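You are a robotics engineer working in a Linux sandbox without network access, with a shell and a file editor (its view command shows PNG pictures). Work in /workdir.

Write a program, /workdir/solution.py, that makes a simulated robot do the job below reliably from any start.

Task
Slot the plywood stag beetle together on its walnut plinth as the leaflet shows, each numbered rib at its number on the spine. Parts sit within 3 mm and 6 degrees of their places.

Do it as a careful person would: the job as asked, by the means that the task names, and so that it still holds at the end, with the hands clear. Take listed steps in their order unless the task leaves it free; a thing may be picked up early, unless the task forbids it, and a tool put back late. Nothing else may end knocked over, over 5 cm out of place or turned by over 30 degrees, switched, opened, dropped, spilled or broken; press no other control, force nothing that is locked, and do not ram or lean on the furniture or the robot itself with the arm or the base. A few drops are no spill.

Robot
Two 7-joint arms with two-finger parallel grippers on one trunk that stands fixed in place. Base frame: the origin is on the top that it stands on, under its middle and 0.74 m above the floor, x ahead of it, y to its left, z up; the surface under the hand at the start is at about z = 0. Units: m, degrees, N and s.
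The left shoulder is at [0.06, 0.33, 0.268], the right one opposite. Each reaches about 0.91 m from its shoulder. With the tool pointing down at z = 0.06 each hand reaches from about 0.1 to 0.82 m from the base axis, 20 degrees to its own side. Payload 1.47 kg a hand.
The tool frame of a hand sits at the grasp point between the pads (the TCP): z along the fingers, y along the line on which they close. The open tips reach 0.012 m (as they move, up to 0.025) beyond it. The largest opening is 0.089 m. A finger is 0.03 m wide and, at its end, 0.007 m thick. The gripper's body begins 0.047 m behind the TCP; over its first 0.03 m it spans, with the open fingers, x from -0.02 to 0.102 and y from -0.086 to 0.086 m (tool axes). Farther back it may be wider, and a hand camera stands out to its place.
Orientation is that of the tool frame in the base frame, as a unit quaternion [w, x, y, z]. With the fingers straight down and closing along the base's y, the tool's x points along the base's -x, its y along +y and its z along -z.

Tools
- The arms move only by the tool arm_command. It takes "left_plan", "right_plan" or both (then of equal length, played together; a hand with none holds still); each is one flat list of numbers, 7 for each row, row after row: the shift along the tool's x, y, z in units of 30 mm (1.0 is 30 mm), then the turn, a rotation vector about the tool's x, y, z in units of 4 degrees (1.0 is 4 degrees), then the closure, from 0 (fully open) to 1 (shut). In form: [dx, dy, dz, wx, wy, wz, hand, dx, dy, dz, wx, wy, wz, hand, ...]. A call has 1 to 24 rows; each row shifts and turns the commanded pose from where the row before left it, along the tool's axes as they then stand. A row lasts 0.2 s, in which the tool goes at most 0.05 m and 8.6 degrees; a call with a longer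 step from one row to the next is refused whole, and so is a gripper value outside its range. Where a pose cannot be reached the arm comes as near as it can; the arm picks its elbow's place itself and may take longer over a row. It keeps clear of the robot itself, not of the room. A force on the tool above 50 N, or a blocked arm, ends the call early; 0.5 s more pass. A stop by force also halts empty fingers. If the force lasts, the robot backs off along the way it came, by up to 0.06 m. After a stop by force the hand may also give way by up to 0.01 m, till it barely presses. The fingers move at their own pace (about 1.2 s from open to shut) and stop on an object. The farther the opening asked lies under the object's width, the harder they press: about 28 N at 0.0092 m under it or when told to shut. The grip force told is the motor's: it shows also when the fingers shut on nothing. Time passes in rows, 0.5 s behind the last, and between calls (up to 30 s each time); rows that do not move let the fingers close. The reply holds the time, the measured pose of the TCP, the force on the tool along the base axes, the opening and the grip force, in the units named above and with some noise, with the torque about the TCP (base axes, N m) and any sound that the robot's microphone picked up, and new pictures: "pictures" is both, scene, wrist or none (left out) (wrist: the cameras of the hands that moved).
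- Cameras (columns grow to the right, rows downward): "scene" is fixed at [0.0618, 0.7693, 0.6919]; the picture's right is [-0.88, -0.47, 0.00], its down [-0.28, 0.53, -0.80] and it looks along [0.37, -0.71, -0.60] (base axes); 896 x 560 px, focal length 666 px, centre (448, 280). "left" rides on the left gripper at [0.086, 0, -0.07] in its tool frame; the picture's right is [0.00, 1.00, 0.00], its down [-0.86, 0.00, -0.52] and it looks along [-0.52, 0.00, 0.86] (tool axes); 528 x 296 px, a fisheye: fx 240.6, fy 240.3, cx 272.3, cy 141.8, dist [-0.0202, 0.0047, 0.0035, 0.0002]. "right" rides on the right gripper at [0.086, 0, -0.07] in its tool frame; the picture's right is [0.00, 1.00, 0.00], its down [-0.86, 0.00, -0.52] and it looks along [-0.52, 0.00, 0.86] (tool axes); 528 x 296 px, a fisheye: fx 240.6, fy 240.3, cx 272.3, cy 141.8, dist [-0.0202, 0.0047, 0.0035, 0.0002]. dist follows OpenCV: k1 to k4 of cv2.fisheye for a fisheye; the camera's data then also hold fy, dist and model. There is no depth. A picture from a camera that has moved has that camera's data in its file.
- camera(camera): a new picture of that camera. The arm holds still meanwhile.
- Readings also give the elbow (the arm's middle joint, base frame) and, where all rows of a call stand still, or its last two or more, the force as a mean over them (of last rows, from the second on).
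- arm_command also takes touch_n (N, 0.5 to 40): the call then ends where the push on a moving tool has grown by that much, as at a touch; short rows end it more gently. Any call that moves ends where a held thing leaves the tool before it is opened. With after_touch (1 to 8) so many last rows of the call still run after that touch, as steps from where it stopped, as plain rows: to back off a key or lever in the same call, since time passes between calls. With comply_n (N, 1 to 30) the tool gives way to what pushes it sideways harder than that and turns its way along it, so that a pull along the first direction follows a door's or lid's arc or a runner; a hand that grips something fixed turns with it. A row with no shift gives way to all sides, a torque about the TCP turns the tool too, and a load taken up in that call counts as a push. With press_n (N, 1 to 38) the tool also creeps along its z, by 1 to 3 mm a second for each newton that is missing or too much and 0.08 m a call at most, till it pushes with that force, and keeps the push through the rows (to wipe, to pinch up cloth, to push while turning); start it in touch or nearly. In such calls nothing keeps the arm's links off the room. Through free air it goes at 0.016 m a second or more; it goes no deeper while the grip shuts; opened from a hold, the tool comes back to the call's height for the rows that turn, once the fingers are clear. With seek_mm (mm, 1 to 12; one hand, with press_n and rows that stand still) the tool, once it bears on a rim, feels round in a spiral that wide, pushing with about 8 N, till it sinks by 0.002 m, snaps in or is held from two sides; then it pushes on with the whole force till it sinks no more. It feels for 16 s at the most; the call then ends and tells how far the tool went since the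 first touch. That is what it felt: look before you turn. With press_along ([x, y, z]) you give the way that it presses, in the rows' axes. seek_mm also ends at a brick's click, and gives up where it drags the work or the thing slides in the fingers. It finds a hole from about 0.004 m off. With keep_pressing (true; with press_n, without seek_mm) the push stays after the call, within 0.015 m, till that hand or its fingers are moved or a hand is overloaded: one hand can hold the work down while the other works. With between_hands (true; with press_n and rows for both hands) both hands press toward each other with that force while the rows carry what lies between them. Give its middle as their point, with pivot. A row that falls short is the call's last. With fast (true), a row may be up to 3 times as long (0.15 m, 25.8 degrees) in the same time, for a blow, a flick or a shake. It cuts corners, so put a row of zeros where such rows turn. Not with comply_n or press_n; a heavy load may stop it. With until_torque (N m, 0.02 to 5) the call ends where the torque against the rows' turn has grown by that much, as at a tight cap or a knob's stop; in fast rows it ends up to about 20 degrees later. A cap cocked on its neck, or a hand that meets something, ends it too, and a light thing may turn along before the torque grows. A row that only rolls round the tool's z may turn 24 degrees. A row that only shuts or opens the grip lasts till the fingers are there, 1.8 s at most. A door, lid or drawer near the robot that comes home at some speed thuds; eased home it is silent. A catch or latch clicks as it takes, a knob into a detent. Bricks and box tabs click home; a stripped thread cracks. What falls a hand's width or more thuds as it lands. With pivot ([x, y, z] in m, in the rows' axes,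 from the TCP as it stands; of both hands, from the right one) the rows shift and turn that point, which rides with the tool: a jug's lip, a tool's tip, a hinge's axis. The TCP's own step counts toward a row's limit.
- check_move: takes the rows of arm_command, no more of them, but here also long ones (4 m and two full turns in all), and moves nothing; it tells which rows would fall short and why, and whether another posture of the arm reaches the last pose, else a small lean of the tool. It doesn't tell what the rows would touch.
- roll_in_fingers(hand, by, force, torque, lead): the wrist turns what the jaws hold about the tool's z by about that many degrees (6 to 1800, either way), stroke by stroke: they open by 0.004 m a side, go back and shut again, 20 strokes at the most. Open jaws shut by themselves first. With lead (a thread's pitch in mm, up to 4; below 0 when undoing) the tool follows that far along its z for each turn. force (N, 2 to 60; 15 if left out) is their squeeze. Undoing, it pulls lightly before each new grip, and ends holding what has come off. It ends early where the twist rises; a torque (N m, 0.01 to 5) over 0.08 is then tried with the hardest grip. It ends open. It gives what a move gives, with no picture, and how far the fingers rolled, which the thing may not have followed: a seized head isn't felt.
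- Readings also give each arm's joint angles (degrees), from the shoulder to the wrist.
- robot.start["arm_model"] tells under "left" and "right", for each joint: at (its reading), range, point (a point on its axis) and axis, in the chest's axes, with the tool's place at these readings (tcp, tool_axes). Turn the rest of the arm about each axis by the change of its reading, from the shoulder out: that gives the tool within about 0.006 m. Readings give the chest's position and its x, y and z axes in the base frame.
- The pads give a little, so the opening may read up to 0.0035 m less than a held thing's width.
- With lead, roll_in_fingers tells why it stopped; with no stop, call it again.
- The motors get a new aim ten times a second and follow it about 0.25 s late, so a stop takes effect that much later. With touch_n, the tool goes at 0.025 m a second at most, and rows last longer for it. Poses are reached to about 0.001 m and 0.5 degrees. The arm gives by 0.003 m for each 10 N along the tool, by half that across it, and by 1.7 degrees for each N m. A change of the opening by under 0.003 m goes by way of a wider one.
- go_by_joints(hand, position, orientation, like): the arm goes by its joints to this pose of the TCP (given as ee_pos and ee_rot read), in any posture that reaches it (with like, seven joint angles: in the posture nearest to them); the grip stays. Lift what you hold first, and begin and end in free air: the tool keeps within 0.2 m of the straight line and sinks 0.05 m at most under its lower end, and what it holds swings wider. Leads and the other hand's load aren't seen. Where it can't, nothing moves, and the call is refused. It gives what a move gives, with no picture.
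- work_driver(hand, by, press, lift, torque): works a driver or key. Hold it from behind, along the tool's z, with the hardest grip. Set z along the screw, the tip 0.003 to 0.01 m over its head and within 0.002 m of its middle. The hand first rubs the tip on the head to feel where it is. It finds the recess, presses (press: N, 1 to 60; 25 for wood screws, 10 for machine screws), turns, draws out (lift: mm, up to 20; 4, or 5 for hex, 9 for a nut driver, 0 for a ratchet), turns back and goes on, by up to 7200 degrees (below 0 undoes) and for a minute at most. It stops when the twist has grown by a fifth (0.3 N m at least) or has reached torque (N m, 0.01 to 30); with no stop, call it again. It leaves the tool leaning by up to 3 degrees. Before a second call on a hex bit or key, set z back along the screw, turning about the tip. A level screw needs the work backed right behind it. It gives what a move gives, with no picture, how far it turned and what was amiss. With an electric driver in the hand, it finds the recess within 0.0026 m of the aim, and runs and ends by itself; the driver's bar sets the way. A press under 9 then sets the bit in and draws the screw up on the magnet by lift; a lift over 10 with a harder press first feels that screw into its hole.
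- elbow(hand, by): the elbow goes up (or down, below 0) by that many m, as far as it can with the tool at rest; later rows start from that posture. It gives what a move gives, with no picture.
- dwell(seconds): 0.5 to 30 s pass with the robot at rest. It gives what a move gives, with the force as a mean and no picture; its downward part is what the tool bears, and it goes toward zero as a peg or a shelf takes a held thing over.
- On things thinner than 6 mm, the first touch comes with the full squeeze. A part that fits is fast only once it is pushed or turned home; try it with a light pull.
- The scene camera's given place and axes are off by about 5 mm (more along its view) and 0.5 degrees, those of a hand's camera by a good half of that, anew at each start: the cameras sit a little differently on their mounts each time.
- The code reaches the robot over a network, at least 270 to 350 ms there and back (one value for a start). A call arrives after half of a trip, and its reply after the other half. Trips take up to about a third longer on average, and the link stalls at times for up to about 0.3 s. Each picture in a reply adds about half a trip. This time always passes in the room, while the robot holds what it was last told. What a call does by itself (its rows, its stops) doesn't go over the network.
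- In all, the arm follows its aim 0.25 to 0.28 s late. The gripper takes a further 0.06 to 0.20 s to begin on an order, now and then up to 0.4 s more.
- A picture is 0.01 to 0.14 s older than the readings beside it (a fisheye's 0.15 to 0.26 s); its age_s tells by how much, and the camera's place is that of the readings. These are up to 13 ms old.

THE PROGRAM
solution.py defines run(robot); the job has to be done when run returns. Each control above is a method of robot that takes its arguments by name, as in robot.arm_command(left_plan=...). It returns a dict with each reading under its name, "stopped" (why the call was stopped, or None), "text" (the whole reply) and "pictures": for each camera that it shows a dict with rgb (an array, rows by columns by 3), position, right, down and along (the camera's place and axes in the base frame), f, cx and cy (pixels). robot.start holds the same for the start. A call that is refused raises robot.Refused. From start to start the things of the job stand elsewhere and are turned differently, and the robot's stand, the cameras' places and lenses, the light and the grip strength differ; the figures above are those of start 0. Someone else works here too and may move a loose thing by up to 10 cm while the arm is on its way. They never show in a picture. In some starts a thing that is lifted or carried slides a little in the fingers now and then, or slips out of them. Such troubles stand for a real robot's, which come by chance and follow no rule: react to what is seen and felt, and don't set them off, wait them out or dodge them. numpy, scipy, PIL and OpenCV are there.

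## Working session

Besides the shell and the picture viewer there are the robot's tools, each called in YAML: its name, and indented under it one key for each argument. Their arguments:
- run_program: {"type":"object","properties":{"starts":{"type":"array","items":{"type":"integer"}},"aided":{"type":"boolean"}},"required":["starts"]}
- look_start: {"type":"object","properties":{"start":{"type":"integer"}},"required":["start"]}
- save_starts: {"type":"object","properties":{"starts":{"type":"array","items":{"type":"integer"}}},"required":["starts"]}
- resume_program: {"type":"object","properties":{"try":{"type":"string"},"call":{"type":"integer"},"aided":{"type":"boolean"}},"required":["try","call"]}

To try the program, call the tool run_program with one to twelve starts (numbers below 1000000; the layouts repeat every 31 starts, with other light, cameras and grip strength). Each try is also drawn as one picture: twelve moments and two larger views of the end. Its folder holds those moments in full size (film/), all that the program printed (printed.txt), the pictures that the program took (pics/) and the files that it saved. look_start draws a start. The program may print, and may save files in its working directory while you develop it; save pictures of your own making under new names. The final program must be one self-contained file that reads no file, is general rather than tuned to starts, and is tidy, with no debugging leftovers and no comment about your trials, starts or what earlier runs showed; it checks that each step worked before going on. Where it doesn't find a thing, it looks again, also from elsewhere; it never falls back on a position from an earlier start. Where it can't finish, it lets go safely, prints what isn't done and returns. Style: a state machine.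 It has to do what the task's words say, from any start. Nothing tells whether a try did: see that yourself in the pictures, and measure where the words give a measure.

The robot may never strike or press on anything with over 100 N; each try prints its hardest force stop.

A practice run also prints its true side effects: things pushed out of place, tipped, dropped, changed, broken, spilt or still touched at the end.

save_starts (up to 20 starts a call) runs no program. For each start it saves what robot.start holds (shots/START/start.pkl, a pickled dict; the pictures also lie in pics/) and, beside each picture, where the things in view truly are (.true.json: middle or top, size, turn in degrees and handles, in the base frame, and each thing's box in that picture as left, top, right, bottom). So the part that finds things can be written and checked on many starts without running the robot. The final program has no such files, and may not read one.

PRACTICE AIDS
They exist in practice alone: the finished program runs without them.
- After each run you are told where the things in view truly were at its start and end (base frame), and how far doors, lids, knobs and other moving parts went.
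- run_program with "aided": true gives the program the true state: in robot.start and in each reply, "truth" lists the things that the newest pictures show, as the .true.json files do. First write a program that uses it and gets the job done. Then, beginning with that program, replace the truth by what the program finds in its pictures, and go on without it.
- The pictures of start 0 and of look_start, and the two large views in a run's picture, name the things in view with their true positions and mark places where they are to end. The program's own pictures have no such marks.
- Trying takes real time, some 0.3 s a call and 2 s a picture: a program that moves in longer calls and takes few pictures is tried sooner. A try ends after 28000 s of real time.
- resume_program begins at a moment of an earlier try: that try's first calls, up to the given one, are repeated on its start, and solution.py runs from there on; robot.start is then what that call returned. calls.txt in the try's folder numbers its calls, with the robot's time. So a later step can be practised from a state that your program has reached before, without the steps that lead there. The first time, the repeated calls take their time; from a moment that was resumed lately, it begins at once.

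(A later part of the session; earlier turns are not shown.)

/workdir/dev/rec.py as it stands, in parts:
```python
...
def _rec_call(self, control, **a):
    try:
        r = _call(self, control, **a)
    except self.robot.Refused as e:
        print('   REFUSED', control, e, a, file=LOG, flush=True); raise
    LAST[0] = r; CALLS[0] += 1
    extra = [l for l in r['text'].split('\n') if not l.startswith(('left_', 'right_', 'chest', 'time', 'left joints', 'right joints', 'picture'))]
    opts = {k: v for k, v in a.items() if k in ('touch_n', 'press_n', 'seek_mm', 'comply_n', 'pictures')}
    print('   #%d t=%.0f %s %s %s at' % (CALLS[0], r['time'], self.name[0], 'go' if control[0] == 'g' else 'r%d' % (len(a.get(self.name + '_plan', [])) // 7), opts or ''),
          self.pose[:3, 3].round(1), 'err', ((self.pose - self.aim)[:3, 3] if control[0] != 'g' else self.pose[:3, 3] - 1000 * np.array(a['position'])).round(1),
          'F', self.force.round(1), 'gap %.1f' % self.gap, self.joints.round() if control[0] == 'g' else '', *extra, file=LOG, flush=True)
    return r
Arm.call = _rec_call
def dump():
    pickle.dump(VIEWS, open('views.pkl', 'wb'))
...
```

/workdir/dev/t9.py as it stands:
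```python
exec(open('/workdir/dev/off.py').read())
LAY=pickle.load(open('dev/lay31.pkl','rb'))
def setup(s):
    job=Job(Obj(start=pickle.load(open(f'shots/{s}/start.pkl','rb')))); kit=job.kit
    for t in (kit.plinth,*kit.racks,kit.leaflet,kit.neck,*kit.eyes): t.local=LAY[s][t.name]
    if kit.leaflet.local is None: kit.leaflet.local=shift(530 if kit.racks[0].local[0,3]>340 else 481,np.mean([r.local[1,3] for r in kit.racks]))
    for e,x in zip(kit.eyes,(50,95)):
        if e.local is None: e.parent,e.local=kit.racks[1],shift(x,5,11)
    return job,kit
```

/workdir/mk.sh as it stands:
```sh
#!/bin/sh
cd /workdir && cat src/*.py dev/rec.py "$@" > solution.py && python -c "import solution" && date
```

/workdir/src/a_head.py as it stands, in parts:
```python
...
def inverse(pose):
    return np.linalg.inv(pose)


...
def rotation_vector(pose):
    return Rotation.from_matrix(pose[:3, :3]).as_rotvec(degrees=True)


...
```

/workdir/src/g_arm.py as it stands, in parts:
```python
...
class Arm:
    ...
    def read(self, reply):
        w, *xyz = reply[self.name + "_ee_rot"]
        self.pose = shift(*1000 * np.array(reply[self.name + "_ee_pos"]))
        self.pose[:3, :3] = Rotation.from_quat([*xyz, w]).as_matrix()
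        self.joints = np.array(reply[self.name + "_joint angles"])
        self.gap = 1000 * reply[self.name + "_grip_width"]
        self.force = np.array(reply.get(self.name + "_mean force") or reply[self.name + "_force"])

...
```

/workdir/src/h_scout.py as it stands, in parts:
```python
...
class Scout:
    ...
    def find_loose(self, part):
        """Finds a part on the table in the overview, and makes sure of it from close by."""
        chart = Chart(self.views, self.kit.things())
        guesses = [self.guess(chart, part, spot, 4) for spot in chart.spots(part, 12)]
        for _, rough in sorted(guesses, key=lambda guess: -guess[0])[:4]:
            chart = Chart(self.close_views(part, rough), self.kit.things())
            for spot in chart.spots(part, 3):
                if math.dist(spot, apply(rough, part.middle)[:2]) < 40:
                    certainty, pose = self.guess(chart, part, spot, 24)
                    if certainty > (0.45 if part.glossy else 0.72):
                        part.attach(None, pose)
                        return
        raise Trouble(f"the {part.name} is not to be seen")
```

View /workdir/pics/v.png

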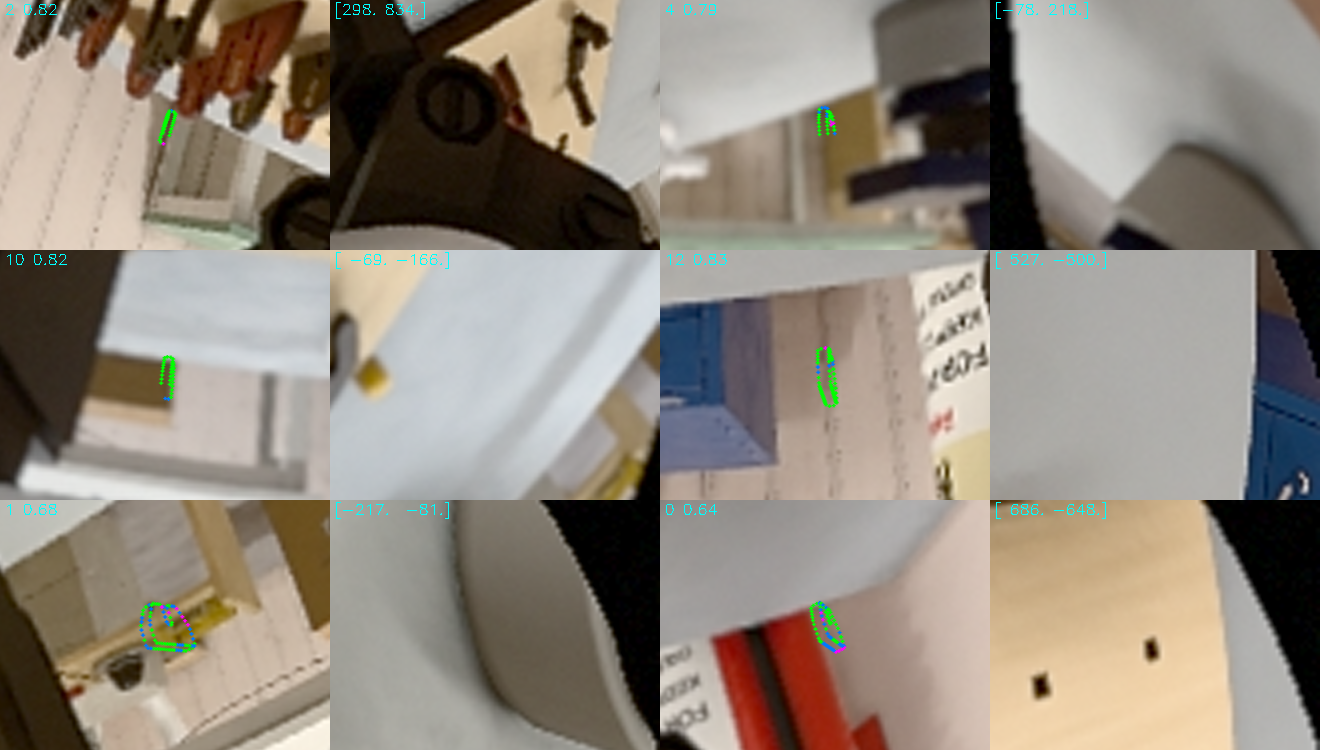

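```bash
cd /workdir; sed -i 's/chart.spots(part, 3)/chart.spots(part, 12)/' src/h_scout.py
python - <<'E'
s=open('/workdir/dev/rec.py').read()
s=s.replace("""'F', self.force.round(1), 'gap""","""'F', self.force.round(1), *(['rot', rotation_vector(self.pose @ inverse(AIM[0])).round(2)] if 'touch_n' in a and AIM else []), 'gap""")
s=s.replace("def dump():","""AIM = []
_lower = Arm.lower
def _rec_lower(self, target, *a):
    AIM.append(target)
    try: return _lower(self, target, *a)
    finally: AIM.clear()
Arm.lower = _rec_lower
def dump():""")
open('/workdir/dev/rec.py','w').write(s)
E
python dev/sim.py 1 && ./mk.sh
```

```text
start 1
The beetle is complete.
  sim 918 s, 104 swings, cpu 19
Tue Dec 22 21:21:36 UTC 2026
```

run_program:
  starts: [31,33,37,38,41,42,44,45,46,47,51,61]

```text
start 31: the program ran to its end; ended at 1361 s after 536 calls; force stops 0; side effects: none; picture: runs/021_start31/film.png
truly, at the start (base frame, m): walnut plinth middle [0.31, -0.072, 0.012], turned -91.0 degrees; wide leg arch middle [0.461, 0.227, 0.036], turned -93.0 degrees; medium leg arch middle [0.471, 0.353, 0.035], turned -93.0 degrees; narrow leg arch middle [0.421, 0.229, 0.035], turned -93.0 degrees; shell rib middle [0.301, 0.361, 0.022], turned -93.0 degrees; shell rib middle [0.301, 0.235, 0.026], turned -93.0 degrees; shell rib middle [0.369, 0.358, 0.03], turned -93.0 degrees; shell rib middle [0.437, 0.355, 0.032], turned -93.0 degrees; shell rib middle [0.381, 0.231, 0.033], turned -93.0 degrees; shell rib middle [0.403, 0.356, 0.032], turned -93.0 degrees; chest rib middle [0.341, 0.233, 0.028], turned -93.0 degrees; chest rib middle [0.335, 0.359, 0.026], turned -93.0 degrees; neck piece middle [0.189, 0.055, 0.012], turned 28.0 degrees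; feeler piece middle [0.261, 0.237, 0.023], turned -93.0 degrees; spine piece middle [0.465, -0.379, 0.042], turned -81.0 degrees; wing rail middle [0.411, -0.323, 0.026], turned -81.0 degrees
truly, at the end (base frame, m): walnut plinth middle [0.31, -0.072, 0.012], turned -91.0 degrees; wide leg arch middle [0.311, 0.0, 0.042], turned -1.0 degrees; medium leg arch middle [0.31, -0.066, 0.041], turned -1.0 degrees; narrow leg arch middle [0.309, -0.137, 0.041], turned -1.0 degrees; shell rib middle [0.312, 0.033, 0.088], turned -1.0 degrees; shell rib middle [0.311, 0.011, 0.092], turned -1.0 degrees; shell rib middle [0.311, -0.011, 0.095], turned -1.0 degrees; shell rib middle [0.311, -0.033, 0.097], turned 179.0 degrees; shell rib middle [0.31, -0.055, 0.098], turned -1.0 degrees; shell rib middle [0.31, -0.077, 0.097], turned -1.0 degrees; chest rib middle [0.309, -0.103, 0.094], turned -178.0 degrees; chest rib middle [0.309, -0.125, 0.092], turned 178.0 degrees; neck piece middle [0.308, -0.149, 0.08], turned 179.0 degrees; feeler piece middle [0.308, -0.173, 0.115], turned 0.0 degrees; spine piece middle [0.31, -0.076, 0.082], turned -91.0 degrees; wing rail middle [0.331, -0.022, 0.108], turned -91.0 degrees
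The beetle is complete.

start 33: the program ran to its end; ended at 1414 s after 565 calls; force stops 0; side effects: none; picture: runs/021_start33/film.png
truly, at the start (base frame, m): walnut plinth middle [0.249, 0.167, 0.012], turned -133.0 degrees; wide leg arch middle [0.475, 0.421, 0.036], turned -89.0 degrees; medium leg arch middle [0.476, 0.547, 0.035], turned -89.0 degrees; narrow leg arch middle [0.435, 0.42, 0.035], turned -89.0 degrees; shell rib middle [0.306, 0.543, 0.022], turned -89.0 degrees; shell rib middle [0.315, 0.417, 0.026], turned -89.0 degrees; shell rib middle [0.374, 0.544, 0.03], turned -89.0 degrees; shell rib middle [0.442, 0.546, 0.032], turned -89.0 degrees; shell rib middle [0.395, 0.419, 0.033], turned -89.0 degrees; shell rib middle [0.408, 0.545, 0.032], turned -89.0 degrees; chest rib middle [0.355, 0.418, 0.028], turned -89.0 degrees; chest rib middle [0.34, 0.544, 0.026], turned -89.0 degrees; neck piece middle [0.17, 0.579, 0.012], turned 49.0 degrees; feeler piece middle [0.275, 0.416, 0.023], turned -89.0 degrees; spine piece middle [0.47, -0.155, 0.042], turned -83.0 degrees; wing rail middle [0.417, -0.097, 0.026], turned -83.0 degrees
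truly, at the end (base frame, m): walnut plinth middle [0.249, 0.167, 0.012], turned -133.0 degrees; wide leg arch middle [0.298, 0.22, 0.042], turned 137.0 degrees; medium leg arch middle [0.253, 0.172, 0.041], turned -43.0 degrees; narrow leg arch middle [0.204, 0.12, 0.041], turned -43.0 degrees; shell rib middle [0.321, 0.243, 0.088], turned -43.0 degrees; shell rib middle [0.306, 0.228, 0.092], turned 136.0 degrees; shell rib middle [0.291, 0.212, 0.095], turned 136.0 degrees; shell rib middle [0.276, 0.196, 0.097], turned -44.0 degrees; shell rib middle [0.26, 0.18, 0.098], turned 136.0 degrees; shell rib middle [0.245, 0.164, 0.097], turned 137.0 degrees; chest rib middle [0.227, 0.145, 0.094], turned 139.0 degrees; chest rib middle [0.212, 0.129, 0.092], turned -43.0 degrees; neck piece middle [0.196, 0.111, 0.08], turned -44.0 degrees; feeler piece middle [0.179, 0.094, 0.115], turned 137.0 degrees; spine piece middle [0.246, 0.164, 0.082], turned -133.0 degrees; wing rail middle [0.297, 0.19, 0.108], turned -134.0 degrees
Trouble: the left wing rail has left the fingers
Trouble: the head does not go in
The beetle is complete.

start 37: the program ran to its end; ended at 2056 s after 840 calls; force stops 1, the hardest at 50 N; side effects: none; picture: runs/021_start37/film.png
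truly, at the start (base frame, m): walnut plinth middle [0.204, -0.091, 0.012], turned 159.0 degrees; wide leg arch middle [0.467, 0.148, 0.036], turned -86.0 degrees; medium leg arch middle [0.463, 0.274, 0.035], turned -86.0 degrees; narrow leg arch middle [0.427, 0.145, 0.035], turned -86.0 degrees; shell rib middle [0.293, 0.263, 0.022], turned -86.0 degrees; shell rib middle [0.308, 0.137, 0.026], turned -86.0 degrees; shell rib middle [0.361, 0.267, 0.03], turned -86.0 degrees; shell rib middle [0.429, 0.272, 0.032], turned -86.0 degrees; shell rib middle [0.387, 0.143, 0.033], turned -86.0 degrees; shell rib middle [0.395, 0.27, 0.032], turned -86.0 degrees; chest rib middle [0.348, 0.14, 0.028], turned -86.0 degrees; chest rib middle [0.327, 0.265, 0.026], turned -86.0 degrees; neck piece middle [0.157, 0.089, 0.012], turned -139.0 degrees; feeler piece middle [0.268, 0.135, 0.023], turned -86.0 degrees; spine piece middle [0.424, -0.46, 0.042], turned -102.0 degrees; wing rail middle [0.393, -0.389, 0.026], turned -102.0 degrees
truly, at the end (base frame, m): walnut plinth middle [0.204, -0.091, 0.012], turned 159.0 degrees; wide leg arch middle [0.272, -0.116, 0.042], turned -111.0 degrees; medium leg arch middle [0.21, -0.093, 0.041], turned -111.0 degrees; narrow leg arch middle [0.143, -0.068, 0.041], turned -111.0 degrees; shell rib middle [0.302, -0.128, 0.088], turned -111.0 degrees; shell rib middle [0.282, -0.12, 0.092], turned 70.0 degrees; shell rib middle [0.261, -0.112, 0.095], turned -110.0 degrees; shell rib middle [0.241, -0.105, 0.097], turned -111.0 degrees; shell rib middle [0.22, -0.097, 0.098], turned -110.0 degrees; shell rib middle [0.199, -0.089, 0.097], turned 69.0 degrees; chest rib middle [0.175, -0.08, 0.094], turned 67.0 degrees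; chest rib middle [0.155, -0.072, 0.092], turned 72.0 degrees; feeler piece middle [0.11, -0.055, 0.115], turned 69.0 degrees; spine piece middle [0.2, -0.089, 0.082], turned 159.0 degrees; wing rail middle [0.244, -0.127, 0.108], turned 159.0 degrees; wing rail middle [0.258, -0.09, 0.108], turned 159.0 degrees
Trouble: the neck is not to be seen
Trouble: the neck is not to be seen
Trouble: the neck is not to be seen
Trouble: the neck is not to be seen
Trouble: the neck is not to be seen
Trouble: the neck is not to be seen
Trouble: the neck is not to be seen
Trouble: the right arm was stopped: stopped (right hand): the force on the tool passed its limit at 50 N (the readings are from after the stop); the commanded pose is now the measured one
  no watcher right eye
Trouble: the plinth is not where it was
The beetle is complete.

start 38: the program ran to its end; ended at 1697 s after 616 calls; force stops 0; side effects: none; picture: runs/021_start38/film.png
truly, at the start (base frame, m): walnut plinth middle [0.244, 0.264, 0.012], turned -90.0 degrees; wide leg arch middle [0.422, 0.537, 0.036], turned -90.0 degrees; medium leg arch middle [0.426, 0.663, 0.035], turned -90.0 degrees; narrow leg arch middle [0.382, 0.537, 0.035], turned -90.0 degrees; shell rib middle [0.256, 0.663, 0.022], turned -90.0 degrees; shell rib middle [0.262, 0.537, 0.026], turned -90.0 degrees; shell rib middle [0.324, 0.663, 0.03], turned -90.0 degrees; shell rib middle [0.392, 0.663, 0.032], turned -90.0 degrees; shell rib middle [0.342, 0.537, 0.033], turned -90.0 degrees; shell rib middle [0.358, 0.663, 0.032], turned -90.0 degrees; chest rib middle [0.302, 0.537, 0.028], turned -90.0 degrees; chest rib middle [0.29, 0.663, 0.026], turned -90.0 degrees; neck piece middle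 [0.148, 0.497, 0.012], turned 47.0 degrees; feeler piece middle [0.222, 0.537, 0.023], turned -90.0 degrees; spine piece middle [0.368, -0.113, 0.042], turned -91.0 degrees; wing rail middle [0.324, -0.049, 0.026], turned -91.0 degrees
truly, at the end (base frame, m): walnut plinth middle [0.245, 0.263, 0.012], turned -90.0 degrees; wide leg arch middle [0.245, 0.335, 0.042], turned -180.0 degrees; medium leg arch middle [0.245, 0.269, 0.041], turned -180.0 degrees; narrow leg arch middle [0.246, 0.198, 0.041], turned -180.0 degrees; shell rib middle [0.244, 0.368, 0.088], turned -180.0 degrees; shell rib middle [0.245, 0.346, 0.092], turned -179.0 degrees; shell rib middle [0.245, 0.324, 0.095], turned -179.0 degrees; shell rib middle [0.245, 0.302, 0.097], turned -179.0 degrees; shell rib middle [0.245, 0.28, 0.098], turned 1.0 degrees; shell rib middle [0.245, 0.258, 0.097], turned -179.0 degrees; chest rib middle [0.245, 0.232, 0.094], turned 3.0 degrees; chest rib middle [0.245, 0.21, 0.092], turned -180.0 degrees; feeler piece middle [0.221, 0.537, 0.023], turned -90.0 degrees; spine piece middle [0.245, 0.259, 0.082], turned -90.0 degrees; wing rail middle [0.265, 0.314, 0.108], turned -90.0 degrees; wing rail middle [0.225, 0.313, 0.108], turned -90.0 degrees
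Trouble: the wide leg arch does not go in
Trouble: the plinth is not where it was
Trouble: the title plate is out of reach
Trouble: the title plate is out of reach
Trouble: the title plate is out of reach
Trouble: the title plate is out of reach
Trouble: the title plate is out of reach
Trouble: the title plate is out of reach
Trouble: the title plate is out of reach
Trouble: the title plate is out of reach
Trouble: the title plate is out of reach
Trouble: the title plate is out of reach
Not done: title plate, feeler

start 41: the program ran to its end; ended at 658 s after 230 calls; force stops 7, the hardest at 50 N; side effects: none; picture: runs/021_start41/film.png
truly, at the start (base frame, m): walnut plinth middle [0.204, 0.148, 0.012], turned -163.0 degrees; wide leg arch middle [0.477, 0.465, 0.036], turned -89.0 degrees; medium leg arch middle [0.48, 0.591, 0.035], turned -89.0 degrees; narrow leg arch middle [0.437, 0.464, 0.035], turned -89.0 degrees; shell rib middle [0.31, 0.589, 0.022], turned -89.0 degrees; shell rib middle [0.317, 0.463, 0.026], turned -89.0 degrees; shell rib middle [0.378, 0.59, 0.03], turned -89.0 degrees; shell rib middle [0.446, 0.59, 0.032], turned -89.0 degrees; shell rib middle [0.397, 0.464, 0.033], turned -89.0 degrees; shell rib middle [0.412, 0.59, 0.032], turned -89.0 degrees; chest rib middle [0.357, 0.463, 0.028], turned -89.0 degrees; chest rib middle [0.344, 0.589, 0.026], turned -89.0 degrees; neck piece middle [0.185, 0.418, 0.012], turned -60.0 degrees; feeler piece middle [0.277, 0.462, 0.023], turned -89.0 degrees; spine piece middle [0.463, -0.156, 0.042], turned -90.0 degrees; wing rail middle [0.418, -0.093, 0.026], turned -90.0 degrees
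truly, at the end (base frame, m): walnut plinth middle [0.204, 0.148, 0.012], turned -163.0 degrees; wide leg arch middle [0.459, 0.453, 0.037], turned -88.0 degrees; medium leg arch middle [0.48, 0.591, 0.035], turned -89.0 degrees; narrow leg arch middle [0.435, 0.464, 0.035], turned -89.0 degrees; shell rib middle [0.31, 0.589, 0.022], turned -89.0 degrees; shell rib middle [0.317, 0.463, 0.026], turned -89.0 degrees; shell rib middle [0.378, 0.589, 0.03], turned -89.0 degrees; shell rib middle [0.446, 0.59, 0.032], turned -89.0 degrees; shell rib middle [0.397, 0.464, 0.033], turned -89.0 degrees; shell rib middle [0.412, 0.59, 0.032], turned -89.0 degrees; chest rib middle [0.357, 0.463, 0.028], turned -89.0 degrees; chest rib middle [0.344, 0.589, 0.026], turned -89.0 degrees; neck piece middle [0.185, 0.418, 0.012], turned -60.0 degrees; feeler piece middle [0.277, 0.462, 0.023], turned -89.0 degrees; spine piece middle [0.463, -0.156, 0.042], turned -90.0 degrees; wing rail middle [0.418, -0.093, 0.026], turned -90.0 degrees
Trouble: the wide leg arch has left the fingers
Trouble: the right arm was stopped: stopped (right hand): the force on the tool passed its limit at 50 N (the readings are from after the stop); the commanded pose is now the measured one
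Trouble: the right arm was stopped: stopped (right hand): the force on the tool passed its limit at 50 N (the readings are from after the stop); the commanded pose is now the measured one
Trouble: the wide leg arch is not to be seen
Trouble: the right arm was stopped: stopped (right hand): the force on the tool passed its limit at 50 N (the readings are from after the stop); the commanded pose is now the measured one
Trouble: the right arm was stopped: stopped (right hand): the force on the tool passed its limit at 50 N (the readings are from after the stop); the commanded pose is now the measured one
Trouble: the right arm was stopped: stopped (right hand): the force on the tool passed its limit at 50 N (the readings are from after the stop); the commanded pose is now the measured one
Trouble: the right arm was stopped: stopped (right hand): the force on the tool passed its limit at 50 N (the readings are from after the stop); the commanded pose is now the measured one
Trouble: the wide leg arch is not to be seen
Trouble: the wide leg arch is not to be seen
Not done: wide leg arch, medium leg arch, narrow leg arch, spine, rib 1, rib 2, rib 3, rib 4, rib 5, rib 6, rib 7, rib 8, neck, left wing rail, right wing rail, head, left eye, right eye, title plate, feeler

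start 42: the program ran to its end; ended at 1727 s after 800 calls; force stops 0; side effects: none; picture: runs/021_start42/film.png
truly, at the start (base frame, m): walnut plinth middle [0.258, 0.238, 0.012], turned 12.0 degrees; wide leg arch middle [0.411, 0.53, 0.036], turned -90.0 degrees; medium leg arch middle [0.416, 0.656, 0.035], turned -90.0 degrees; narrow leg arch middle [0.371, 0.53, 0.035], turned -90.0 degrees; shell rib middle [0.246, 0.657, 0.022], turned -90.0 degrees; shell rib middle [0.251, 0.531, 0.026], turned -90.0 degrees; shell rib middle [0.314, 0.657, 0.03], turned -90.0 degrees; shell rib middle [0.382, 0.656, 0.032], turned -90.0 degrees; shell rib middle [0.331, 0.53, 0.033], turned -90.0 degrees; shell rib middle [0.348, 0.656, 0.032], turned -90.0 degrees; chest rib middle [0.291, 0.531, 0.028], turned -90.0 degrees; chest rib middle [0.28, 0.657, 0.026], turned -90.0 degrees; neck piece middle [0.068, 0.505, 0.012], turned -163.0 degrees; feeler piece middle [0.211, 0.531, 0.023], turned -90.0 degrees; spine piece middle [0.382, -0.112, 0.042], turned -91.0 degrees; wing rail middle [0.338, -0.048, 0.026], turned -91.0 degrees
truly, at the end (base frame, m): walnut plinth middle [0.258, 0.238, 0.012], turned 12.0 degrees; wide leg arch middle [0.094, 0.204, 0.003], turned 102.0 degrees; medium leg arch middle [0.247, 0.237, 0.027], turned 101.0 degrees; narrow leg arch middle [0.322, 0.252, 0.041], turned -78.0 degrees; shell rib middle [0.192, 0.226, 0.069], turned 101.0 degrees; shell rib middle [0.212, 0.23, 0.078], turned 101.0 degrees; shell rib middle [0.232, 0.234, 0.086], turned 101.0 degrees; shell rib middle [0.253, 0.238, 0.093], turned 101.0 degrees; shell rib middle [0.274, 0.242, 0.098], turned -79.0 degrees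; chest rib middle [0.299, 0.247, 0.102], turned 101.0 degrees; chest rib middle [0.255, 0.1, 0.02], turned -180.0 degrees; neck piece middle [0.068, 0.505, 0.012], turned -163.0 degrees; feeler piece middle [0.212, 0.531, 0.023], turned -90.0 degrees; spine piece middle [0.277, 0.243, 0.083], turned 11.0 degrees; wing rail middle [0.338, -0.048, 0.026], turned -91.0 degrees; wing rail middle [0.336, -0.172, 0.026], turned -91.0 degrees
Trouble: the rib 8 does not go in
Trouble: the rib 8 does not go in
Trouble: the rib 8 does not go in
Trouble: the rib 8 does not go in
Trouble: the rib 8 does not go in
Trouble: the rib 8 does not go in
Trouble: the rib 8 does not go in
Trouble: the rib 8 does not go in
Trouble: the rib 8 does not go in
Trouble: the rib 8 does not go in
Not done: rib 8, neck, left wing rail, right wing rail, head, left eye, right eye, title plate, feeler

start 44: the program ran to its end; ended at 1404 s after 569 calls; force stops 0; side effects: none; picture: runs/021_start44/film.png
truly, at the start (base frame, m): walnut plinth middle [0.339, -0.101, 0.012], turned -155.0 degrees; wide leg arch middle [0.466, 0.176, 0.036], turned -90.0 degrees; medium leg arch middle [0.47, 0.302, 0.035], turned -90.0 degrees; narrow leg arch middle [0.426, 0.176, 0.035], turned -90.0 degrees; shell rib middle [0.3, 0.302, 0.022], turned -90.0 degrees; shell rib middle [0.306, 0.176, 0.026], turned -90.0 degrees; shell rib middle [0.368, 0.302, 0.03], turned -90.0 degrees; shell rib middle [0.436, 0.302, 0.032], turned -90.0 degrees; shell rib middle [0.386, 0.176, 0.033], turned -90.0 degrees; shell rib middle [0.402, 0.302, 0.032], turned -90.0 degrees; chest rib middle [0.346, 0.176, 0.028], turned -90.0 degrees; chest rib middle [0.334, 0.302, 0.026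], turned -90.0 degrees; neck piece middle [0.191, 0.199, 0.012], turned -160.0 degrees; feeler piece middle [0.266, 0.176, 0.023], turned -90.0 degrees; spine piece middle [0.463, -0.456, 0.042], turned -90.0 degrees; wing rail middle [0.418, -0.393, 0.026], turned -90.0 degrees
truly, at the end (base frame, m): walnut plinth middle [0.339, -0.101, 0.012], turned -155.0 degrees; wide leg arch middle [0.404, -0.07, 0.042], turned 115.0 degrees; medium leg arch middle [0.345, -0.098, 0.041], turned 115.0 degrees; narrow leg arch middle [0.28, -0.128, 0.041], turned 115.0 degrees; shell rib middle [0.434, -0.056, 0.088], turned 115.0 degrees; shell rib middle [0.414, -0.065, 0.092], turned 115.0 degrees; shell rib middle [0.395, -0.075, 0.095], turned 115.0 degrees; shell rib middle [0.375, -0.084, 0.097], turned -65.0 degrees; shell rib middle [0.355, -0.093, 0.098], turned 115.0 degrees; shell rib middle [0.335, -0.103, 0.097], turned 115.0 degrees; chest rib middle [0.311, -0.114, 0.094], turned -68.0 degrees; chest rib middle [0.291, -0.123, 0.092], turned 115.0 degrees; feeler piece middle [0.248, -0.143, 0.115], turned 115.0 degrees; spine piece middle [0.335, -0.103, 0.082], turned -155.0 degrees; wing rail middle [0.393, -0.098, 0.108], turned -155.0 degrees; wing rail middle [0.376, -0.061, 0.108], turned -155.0 degrees
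Trouble: the left wing rail has left the fingers
Trouble: the title plate does not go in
The beetle is complete.

start 45: the program ran to its end; ended at 1361 s after 587 calls; force stops 0; side effects: none; picture: runs/021_start45/film.png
truly, at the start (base frame, m): walnut plinth middle [0.317, 0.219, 0.012], turned -93.0 degrees; wide leg arch middle [0.477, 0.474, 0.036], turned -86.0 degrees; medium leg arch middle [0.472, 0.6, 0.035], turned -86.0 degrees; narrow leg arch middle [0.437, 0.472, 0.035], turned -86.0 degrees; shell rib middle [0.303, 0.588, 0.022], turned -86.0 degrees; shell rib middle [0.318, 0.463, 0.026], turned -86.0 degrees; shell rib middle [0.371, 0.593, 0.03], turned -86.0 degrees; shell rib middle [0.438, 0.598, 0.032], turned -86.0 degrees; shell rib middle [0.398, 0.469, 0.033], turned -86.0 degrees; shell rib middle [0.405, 0.596, 0.032], turned -86.0 degrees; chest rib middle [0.358, 0.466, 0.028], turned -86.0 degrees; chest rib middle [0.337, 0.591, 0.026], turned -86.0 degrees; neck piece middle [0.146, 0.217, 0.012], turned 95.0 degrees; feeler piece middle [0.278, 0.46, 0.023], turned -86.0 degrees; spine piece middle [0.447, -0.151, 0.042], turned -91.0 degrees; wing rail middle [0.403, -0.087, 0.026], turned -91.0 degrees
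truly, at the end (base frame, m): walnut plinth middle [0.317, 0.219, 0.012], turned -93.0 degrees; wide leg arch middle [0.321, 0.291, 0.042], turned 177.0 degrees; medium leg arch middle [0.317, 0.225, 0.041], turned 177.0 degrees; narrow leg arch middle [0.314, 0.154, 0.041], turned 177.0 degrees; shell rib middle [0.322, 0.323, 0.088], turned 177.0 degrees; shell rib middle [0.321, 0.302, 0.092], turned 177.0 degrees; shell rib middle [0.32, 0.28, 0.095], turned 177.0 degrees; shell rib middle [0.319, 0.258, 0.097], turned 177.0 degrees; shell rib middle [0.318, 0.236, 0.098], turned -3.0 degrees; shell rib middle [0.317, 0.214, 0.097], turned 177.0 degrees; chest rib middle [0.315, 0.188, 0.094], turned 174.0 degrees; chest rib middle [0.314, 0.166, 0.092], turned -3.0 degrees; feeler piece middle [0.312, 0.118, 0.115], turned 178.0 degrees; spine piece middle [0.317, 0.214, 0.082], turned -93.0 degrees; wing rail middle [0.339, 0.268, 0.108], turned -93.0 degrees; wing rail middle [0.299, 0.27, 0.108], turned -93.0 degrees
Trouble: the neck is not to be seen
Trouble: the narrow leg arch does not go in
The beetle is complete.

start 46: the program ran to its end; ended at 1301 s after 531 calls; force stops 0; side effects: none; picture: runs/021_start46/film.png
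truly, at the start (base frame, m): walnut plinth middle [0.33, 0.203, 0.012], turned -76.0 degrees; wide leg arch middle [0.461, 0.472, 0.036], turned -90.0 degrees; medium leg arch middle [0.465, 0.598, 0.035], turned -90.0 degrees; narrow leg arch middle [0.421, 0.472, 0.035], turned -90.0 degrees; shell rib middle [0.295, 0.598, 0.022], turned -90.0 degrees; shell rib middle [0.301, 0.472, 0.026], turned -90.0 degrees; shell rib middle [0.363, 0.598, 0.03], turned -90.0 degrees; shell rib middle [0.431, 0.598, 0.032], turned -90.0 degrees; shell rib middle [0.381, 0.472, 0.033], turned -90.0 degrees; shell rib middle [0.397, 0.598, 0.032], turned -90.0 degrees; chest rib middle [0.341, 0.472, 0.028], turned -90.0 degrees; chest rib middle [0.329, 0.598, 0.026], turned -90.0 degrees; neck piece middle [0.532, 0.51, 0.012], turned -105.0 degrees; feeler piece middle [0.261, 0.472, 0.023], turned -90.0 degrees; spine piece middle [0.463, -0.106, 0.042], turned -90.0 degrees; wing rail middle [0.418, -0.043, 0.026], turned -90.0 degrees
truly, at the end (base frame, m): walnut plinth middle [0.33, 0.203, 0.012], turned -76.0 degrees; wide leg arch middle [0.312, 0.273, 0.042], turned 14.0 degrees; medium leg arch middle [0.328, 0.208, 0.041], turned 14.0 degrees; narrow leg arch middle [0.345, 0.14, 0.041], turned 14.0 degrees; shell rib middle [0.304, 0.304, 0.088], turned -166.0 degrees; shell rib middle [0.309, 0.283, 0.092], turned -166.0 degrees; shell rib middle [0.315, 0.262, 0.095], turned -166.0 degrees; shell rib middle [0.32, 0.24, 0.097], turned -166.0 degrees; shell rib middle [0.325, 0.219, 0.098], turned -166.0 degrees; shell rib middle [0.331, 0.198, 0.097], turned 14.0 degrees; chest rib middle [0.337, 0.173, 0.094], turned 11.0 degrees; chest rib middle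 [0.342, 0.151, 0.092], turned 13.0 degrees; neck piece middle [0.348, 0.128, 0.08], turned -166.0 degrees; feeler piece middle [0.354, 0.105, 0.115], turned 14.0 degrees; spine piece middle [0.33, 0.198, 0.082], turned -76.0 degrees; wing rail middle [0.337, 0.256, 0.108], turned -76.0 degrees
  no watcher title plate
The beetle is complete.

start 47: the program ran to its end; ended at 1547 s after 576 calls; force stops 0; side effects: none; picture: runs/021_start47/film.png
truly, at the start (base frame, m): walnut plinth middle [0.197, 0.175, 0.012], turned 89.0 degrees; wide leg arch middle [0.461, 0.422, 0.036], turned -90.0 degrees; medium leg arch middle [0.465, 0.548, 0.035], turned -90.0 degrees; narrow leg arch middle [0.421, 0.422, 0.035], turned -90.0 degrees; shell rib middle [0.295, 0.548, 0.022], turned -90.0 degrees; shell rib middle [0.301, 0.422, 0.026], turned -90.0 degrees; shell rib middle [0.363, 0.548, 0.03], turned -90.0 degrees; shell rib middle [0.431, 0.548, 0.032], turned -90.0 degrees; shell rib middle [0.381, 0.422, 0.033], turned -90.0 degrees; shell rib middle [0.397, 0.548, 0.032], turned -90.0 degrees; chest rib middle [0.341, 0.422, 0.028], turned -90.0 degrees; chest rib middle [0.329, 0.548, 0.026], turned -90.0 degrees; neck piece middle [0.57, 0.432, 0.012], turned 96.0 degrees; feeler piece middle [0.261, 0.422, 0.023], turned -90.0 degrees; spine piece middle [0.463, -0.157, 0.042], turned -90.0 degrees; wing rail middle [0.418, -0.093, 0.026], turned -90.0 degrees
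truly, at the end (base frame, m): walnut plinth middle [0.197, 0.175, 0.012], turned 89.0 degrees; wide leg arch middle [0.195, 0.103, 0.042], turned 179.0 degrees; medium leg arch middle [0.197, 0.169, 0.041], turned 179.0 degrees; narrow leg arch middle [0.199, 0.24, 0.041], turned -1.0 degrees; shell rib middle [0.194, 0.07, 0.088], turned 177.0 degrees; shell rib middle [0.195, 0.092, 0.092], turned 178.0 degrees; shell rib middle [0.196, 0.114, 0.095], turned 178.0 degrees; shell rib middle [0.196, 0.136, 0.097], turned -1.0 degrees; shell rib middle [0.197, 0.158, 0.098], turned -1.0 degrees; shell rib middle [0.197, 0.18, 0.097], turned 178.0 degrees; chest rib middle [0.198, 0.206, 0.094], turned -4.0 degrees; chest rib middle [0.198, 0.228, 0.092], turned 176.0 degrees; neck piece middle [0.199, 0.252, 0.08], turned -2.0 degrees; feeler piece middle [0.2, 0.276, 0.115], turned 179.0 degrees; spine piece middle [0.197, 0.18, 0.082], turned 89.0 degrees; wing rail middle [0.176, 0.126, 0.108], turned 89.0 degrees
  no watcher head
Trouble: the right eye was not gripped
Trouble: the right eye is not where it was
Trouble: the right eye was not gripped
Trouble: the right eye was not gripped
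Trouble: the right eye was not gripped
The beetle is complete.

start 51: the program ran to its end; ended at 1423 s after 465 calls; force stops 1, the hardest at 50 N; side effects: none; picture: runs/021_start51/film.png
truly, at the start (base frame, m): walnut plinth middle [0.313, 0.195, 0.012], turned -90.0 degrees; wide leg arch middle [0.471, 0.418, 0.036], turned -92.0 degrees; medium leg arch middle [0.479, 0.544, 0.035], turned -92.0 degrees; narrow leg arch middle [0.431, 0.42, 0.035], turned -92.0 degrees; shell rib middle [0.309, 0.55, 0.022], turned -92.0 degrees; shell rib middle [0.311, 0.423, 0.026], turned -92.0 degrees; shell rib middle [0.377, 0.547, 0.03], turned -92.0 degrees; shell rib middle [0.445, 0.545, 0.032], turned -92.0 degrees; shell rib middle [0.391, 0.421, 0.033], turned -92.0 degrees; shell rib middle [0.411, 0.546, 0.032], turned -92.0 degrees; chest rib middle [0.351, 0.422, 0.028], turned -92.0 degrees; chest rib middle [0.343, 0.548, 0.026], turned -92.0 degrees; neck piece middle [0.156, 0.266, 0.012], turned -8.0 degrees; feeler piece middle [0.271, 0.425, 0.023], turned -92.0 degrees; spine piece middle [0.465, -0.156, 0.042], turned -84.0 degrees; wing rail middle [0.414, -0.097, 0.026], turned -84.0 degrees
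truly, at the end (base frame, m): walnut plinth middle [0.313, 0.195, 0.012], turned -90.0 degrees; wide leg arch middle [0.313, 0.267, 0.042], turned 180.0 degrees; medium leg arch middle [0.313, 0.201, 0.041], turned 0.0 degrees; narrow leg arch middle [0.313, 0.13, 0.041], turned -180.0 degrees; shell rib middle [0.313, 0.3, 0.088], turned 0.0 degrees; shell rib middle [0.313, 0.278, 0.092], turned -178.0 degrees; shell rib middle [0.313, 0.256, 0.095], turned -177.0 degrees; shell rib middle [0.313, 0.234, 0.097], turned 3.0 degrees; shell rib middle [0.313, 0.212, 0.098], turned 3.0 degrees; shell rib middle [0.313, 0.19, 0.097], turned 0.0 degrees; chest rib middle [0.313, 0.164, 0.094], turned 3.0 degrees; chest rib middle [0.313, 0.142, 0.092], turned -180.0 degrees; neck piece middle [0.156, 0.266, 0.012], turned -8.0 degrees; feeler piece middle [0.27, 0.425, 0.023], turned -92.0 degrees; spine piece middle [0.313, 0.19, 0.082], turned -90.0 degrees; wing rail middle [0.414, -0.097, 0.026], turned -84.0 degrees
Trouble: the right arm was stopped: stopped (right hand): the force on the tool passed its limit at 50 N (the readings are from after the stop); the commanded pose is now the measured one
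Trouble: the neck is out of reach
Trouble: the neck is out of reach
Trouble: the neck is out of reach
Trouble: the neck is out of reach
Trouble: the neck is out of reach
Trouble: the neck is out of reach
Trouble: the neck is out of reach
Trouble: the neck is out of reach
Trouble: the neck is out of reach
Trouble: the neck is out of reach
Not done: neck, left wing rail, right wing rail, head, left eye, right eye, title plate, feeler

start 61: the program ran to its end; ended at 1222 s after 500 calls; force stops 0; side effects: none; picture: runs/021_start61/film.png
truly, at the start (base frame, m): walnut plinth middle [0.221, -0.076, 0.012], turned -20.0 degrees; wide leg arch middle [0.471, 0.183, 0.036], turned -89.0 degrees; medium leg arch middle [0.472, 0.31, 0.035], turned -89.0 degrees; narrow leg arch middle [0.431, 0.183, 0.035], turned -89.0 degrees; shell rib middle [0.303, 0.306, 0.022], turned -89.0 degrees; shell rib middle [0.311, 0.18, 0.026], turned -89.0 degrees; shell rib middle [0.371, 0.307, 0.03], turned -89.0 degrees; shell rib middle [0.439, 0.309, 0.032], turned -89.0 degrees; shell rib middle [0.391, 0.182, 0.033], turned -89.0 degrees; shell rib middle [0.405, 0.308, 0.032], turned -89.0 degrees; chest rib middle [0.351, 0.181, 0.028], turned -89.0 degrees; chest rib middle [0.337, 0.307, 0.026], turned -89.0 degrees; neck piece middle [0.438, 0.037, 0.012], turned 119.0 degrees; feeler piece middle [0.271, 0.179, 0.023], turned -89.0 degrees; spine piece middle [0.463, -0.456, 0.042], turned -90.0 degrees; wing rail middle [0.418, -0.393, 0.026], turned -90.0 degrees
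truly, at the end (base frame, m): walnut plinth middle [0.221, -0.076, 0.012], turned -20.0 degrees; wide leg arch middle [0.153, -0.052, 0.042], turned 70.0 degrees; medium leg arch middle [0.216, -0.074, 0.041], turned 70.0 degrees; narrow leg arch middle [0.283, -0.098, 0.041], turned 70.0 degrees; shell rib middle [0.123, -0.041, 0.088], turned -110.0 degrees; shell rib middle [0.143, -0.048, 0.092], turned 71.0 degrees; shell rib middle [0.164, -0.055, 0.095], turned 70.0 degrees; shell rib middle [0.185, -0.063, 0.097], turned 71.0 degrees; shell rib middle [0.205, -0.07, 0.098], turned 71.0 degrees; shell rib middle [0.226, -0.078, 0.097], turned -110.0 degrees; chest rib middle [0.251, -0.086, 0.094], turned -112.0 degrees; chest rib middle [0.271, -0.094, 0.092], turned 72.0 degrees; neck piece middle [0.294, -0.102, 0.08], turned -110.0 degrees; feeler piece middle [0.316, -0.11, 0.115], turned 71.0 degrees; spine piece middle [0.226, -0.077, 0.082], turned -20.0 degrees; wing rail middle [0.181, -0.04, 0.108], turned 161.0 degrees
The beetle is complete.
```

```bash
cd /workdir && ls && ls runs | tail -20 && wc -l src/*.py
```

```text
dev
lib_truth.py
log.txt
mk.sh
pics
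runs
shots
solution.py
src
start0
019_start13
019_start2
019_start3
019_start4
019_start5
019_start8
019_start9
020_start10
021_start31
021_start33
021_start37
021_start38
021_start41
021_start42
021_start44
021_start45
021_start46
021_start47
021_start51
021_start61
   74 src/a_head.py
  172 src/b_shapes.py
  244 src/c_kit.py
  225 src/d_vision.py
  116 src/e_survey.py
  181 src/f_reach.py
  315 src/g_arm.py
  212 src/h_scout.py
  191 src/i_plan.py
  213 src/j_job.py
 1943 total
```

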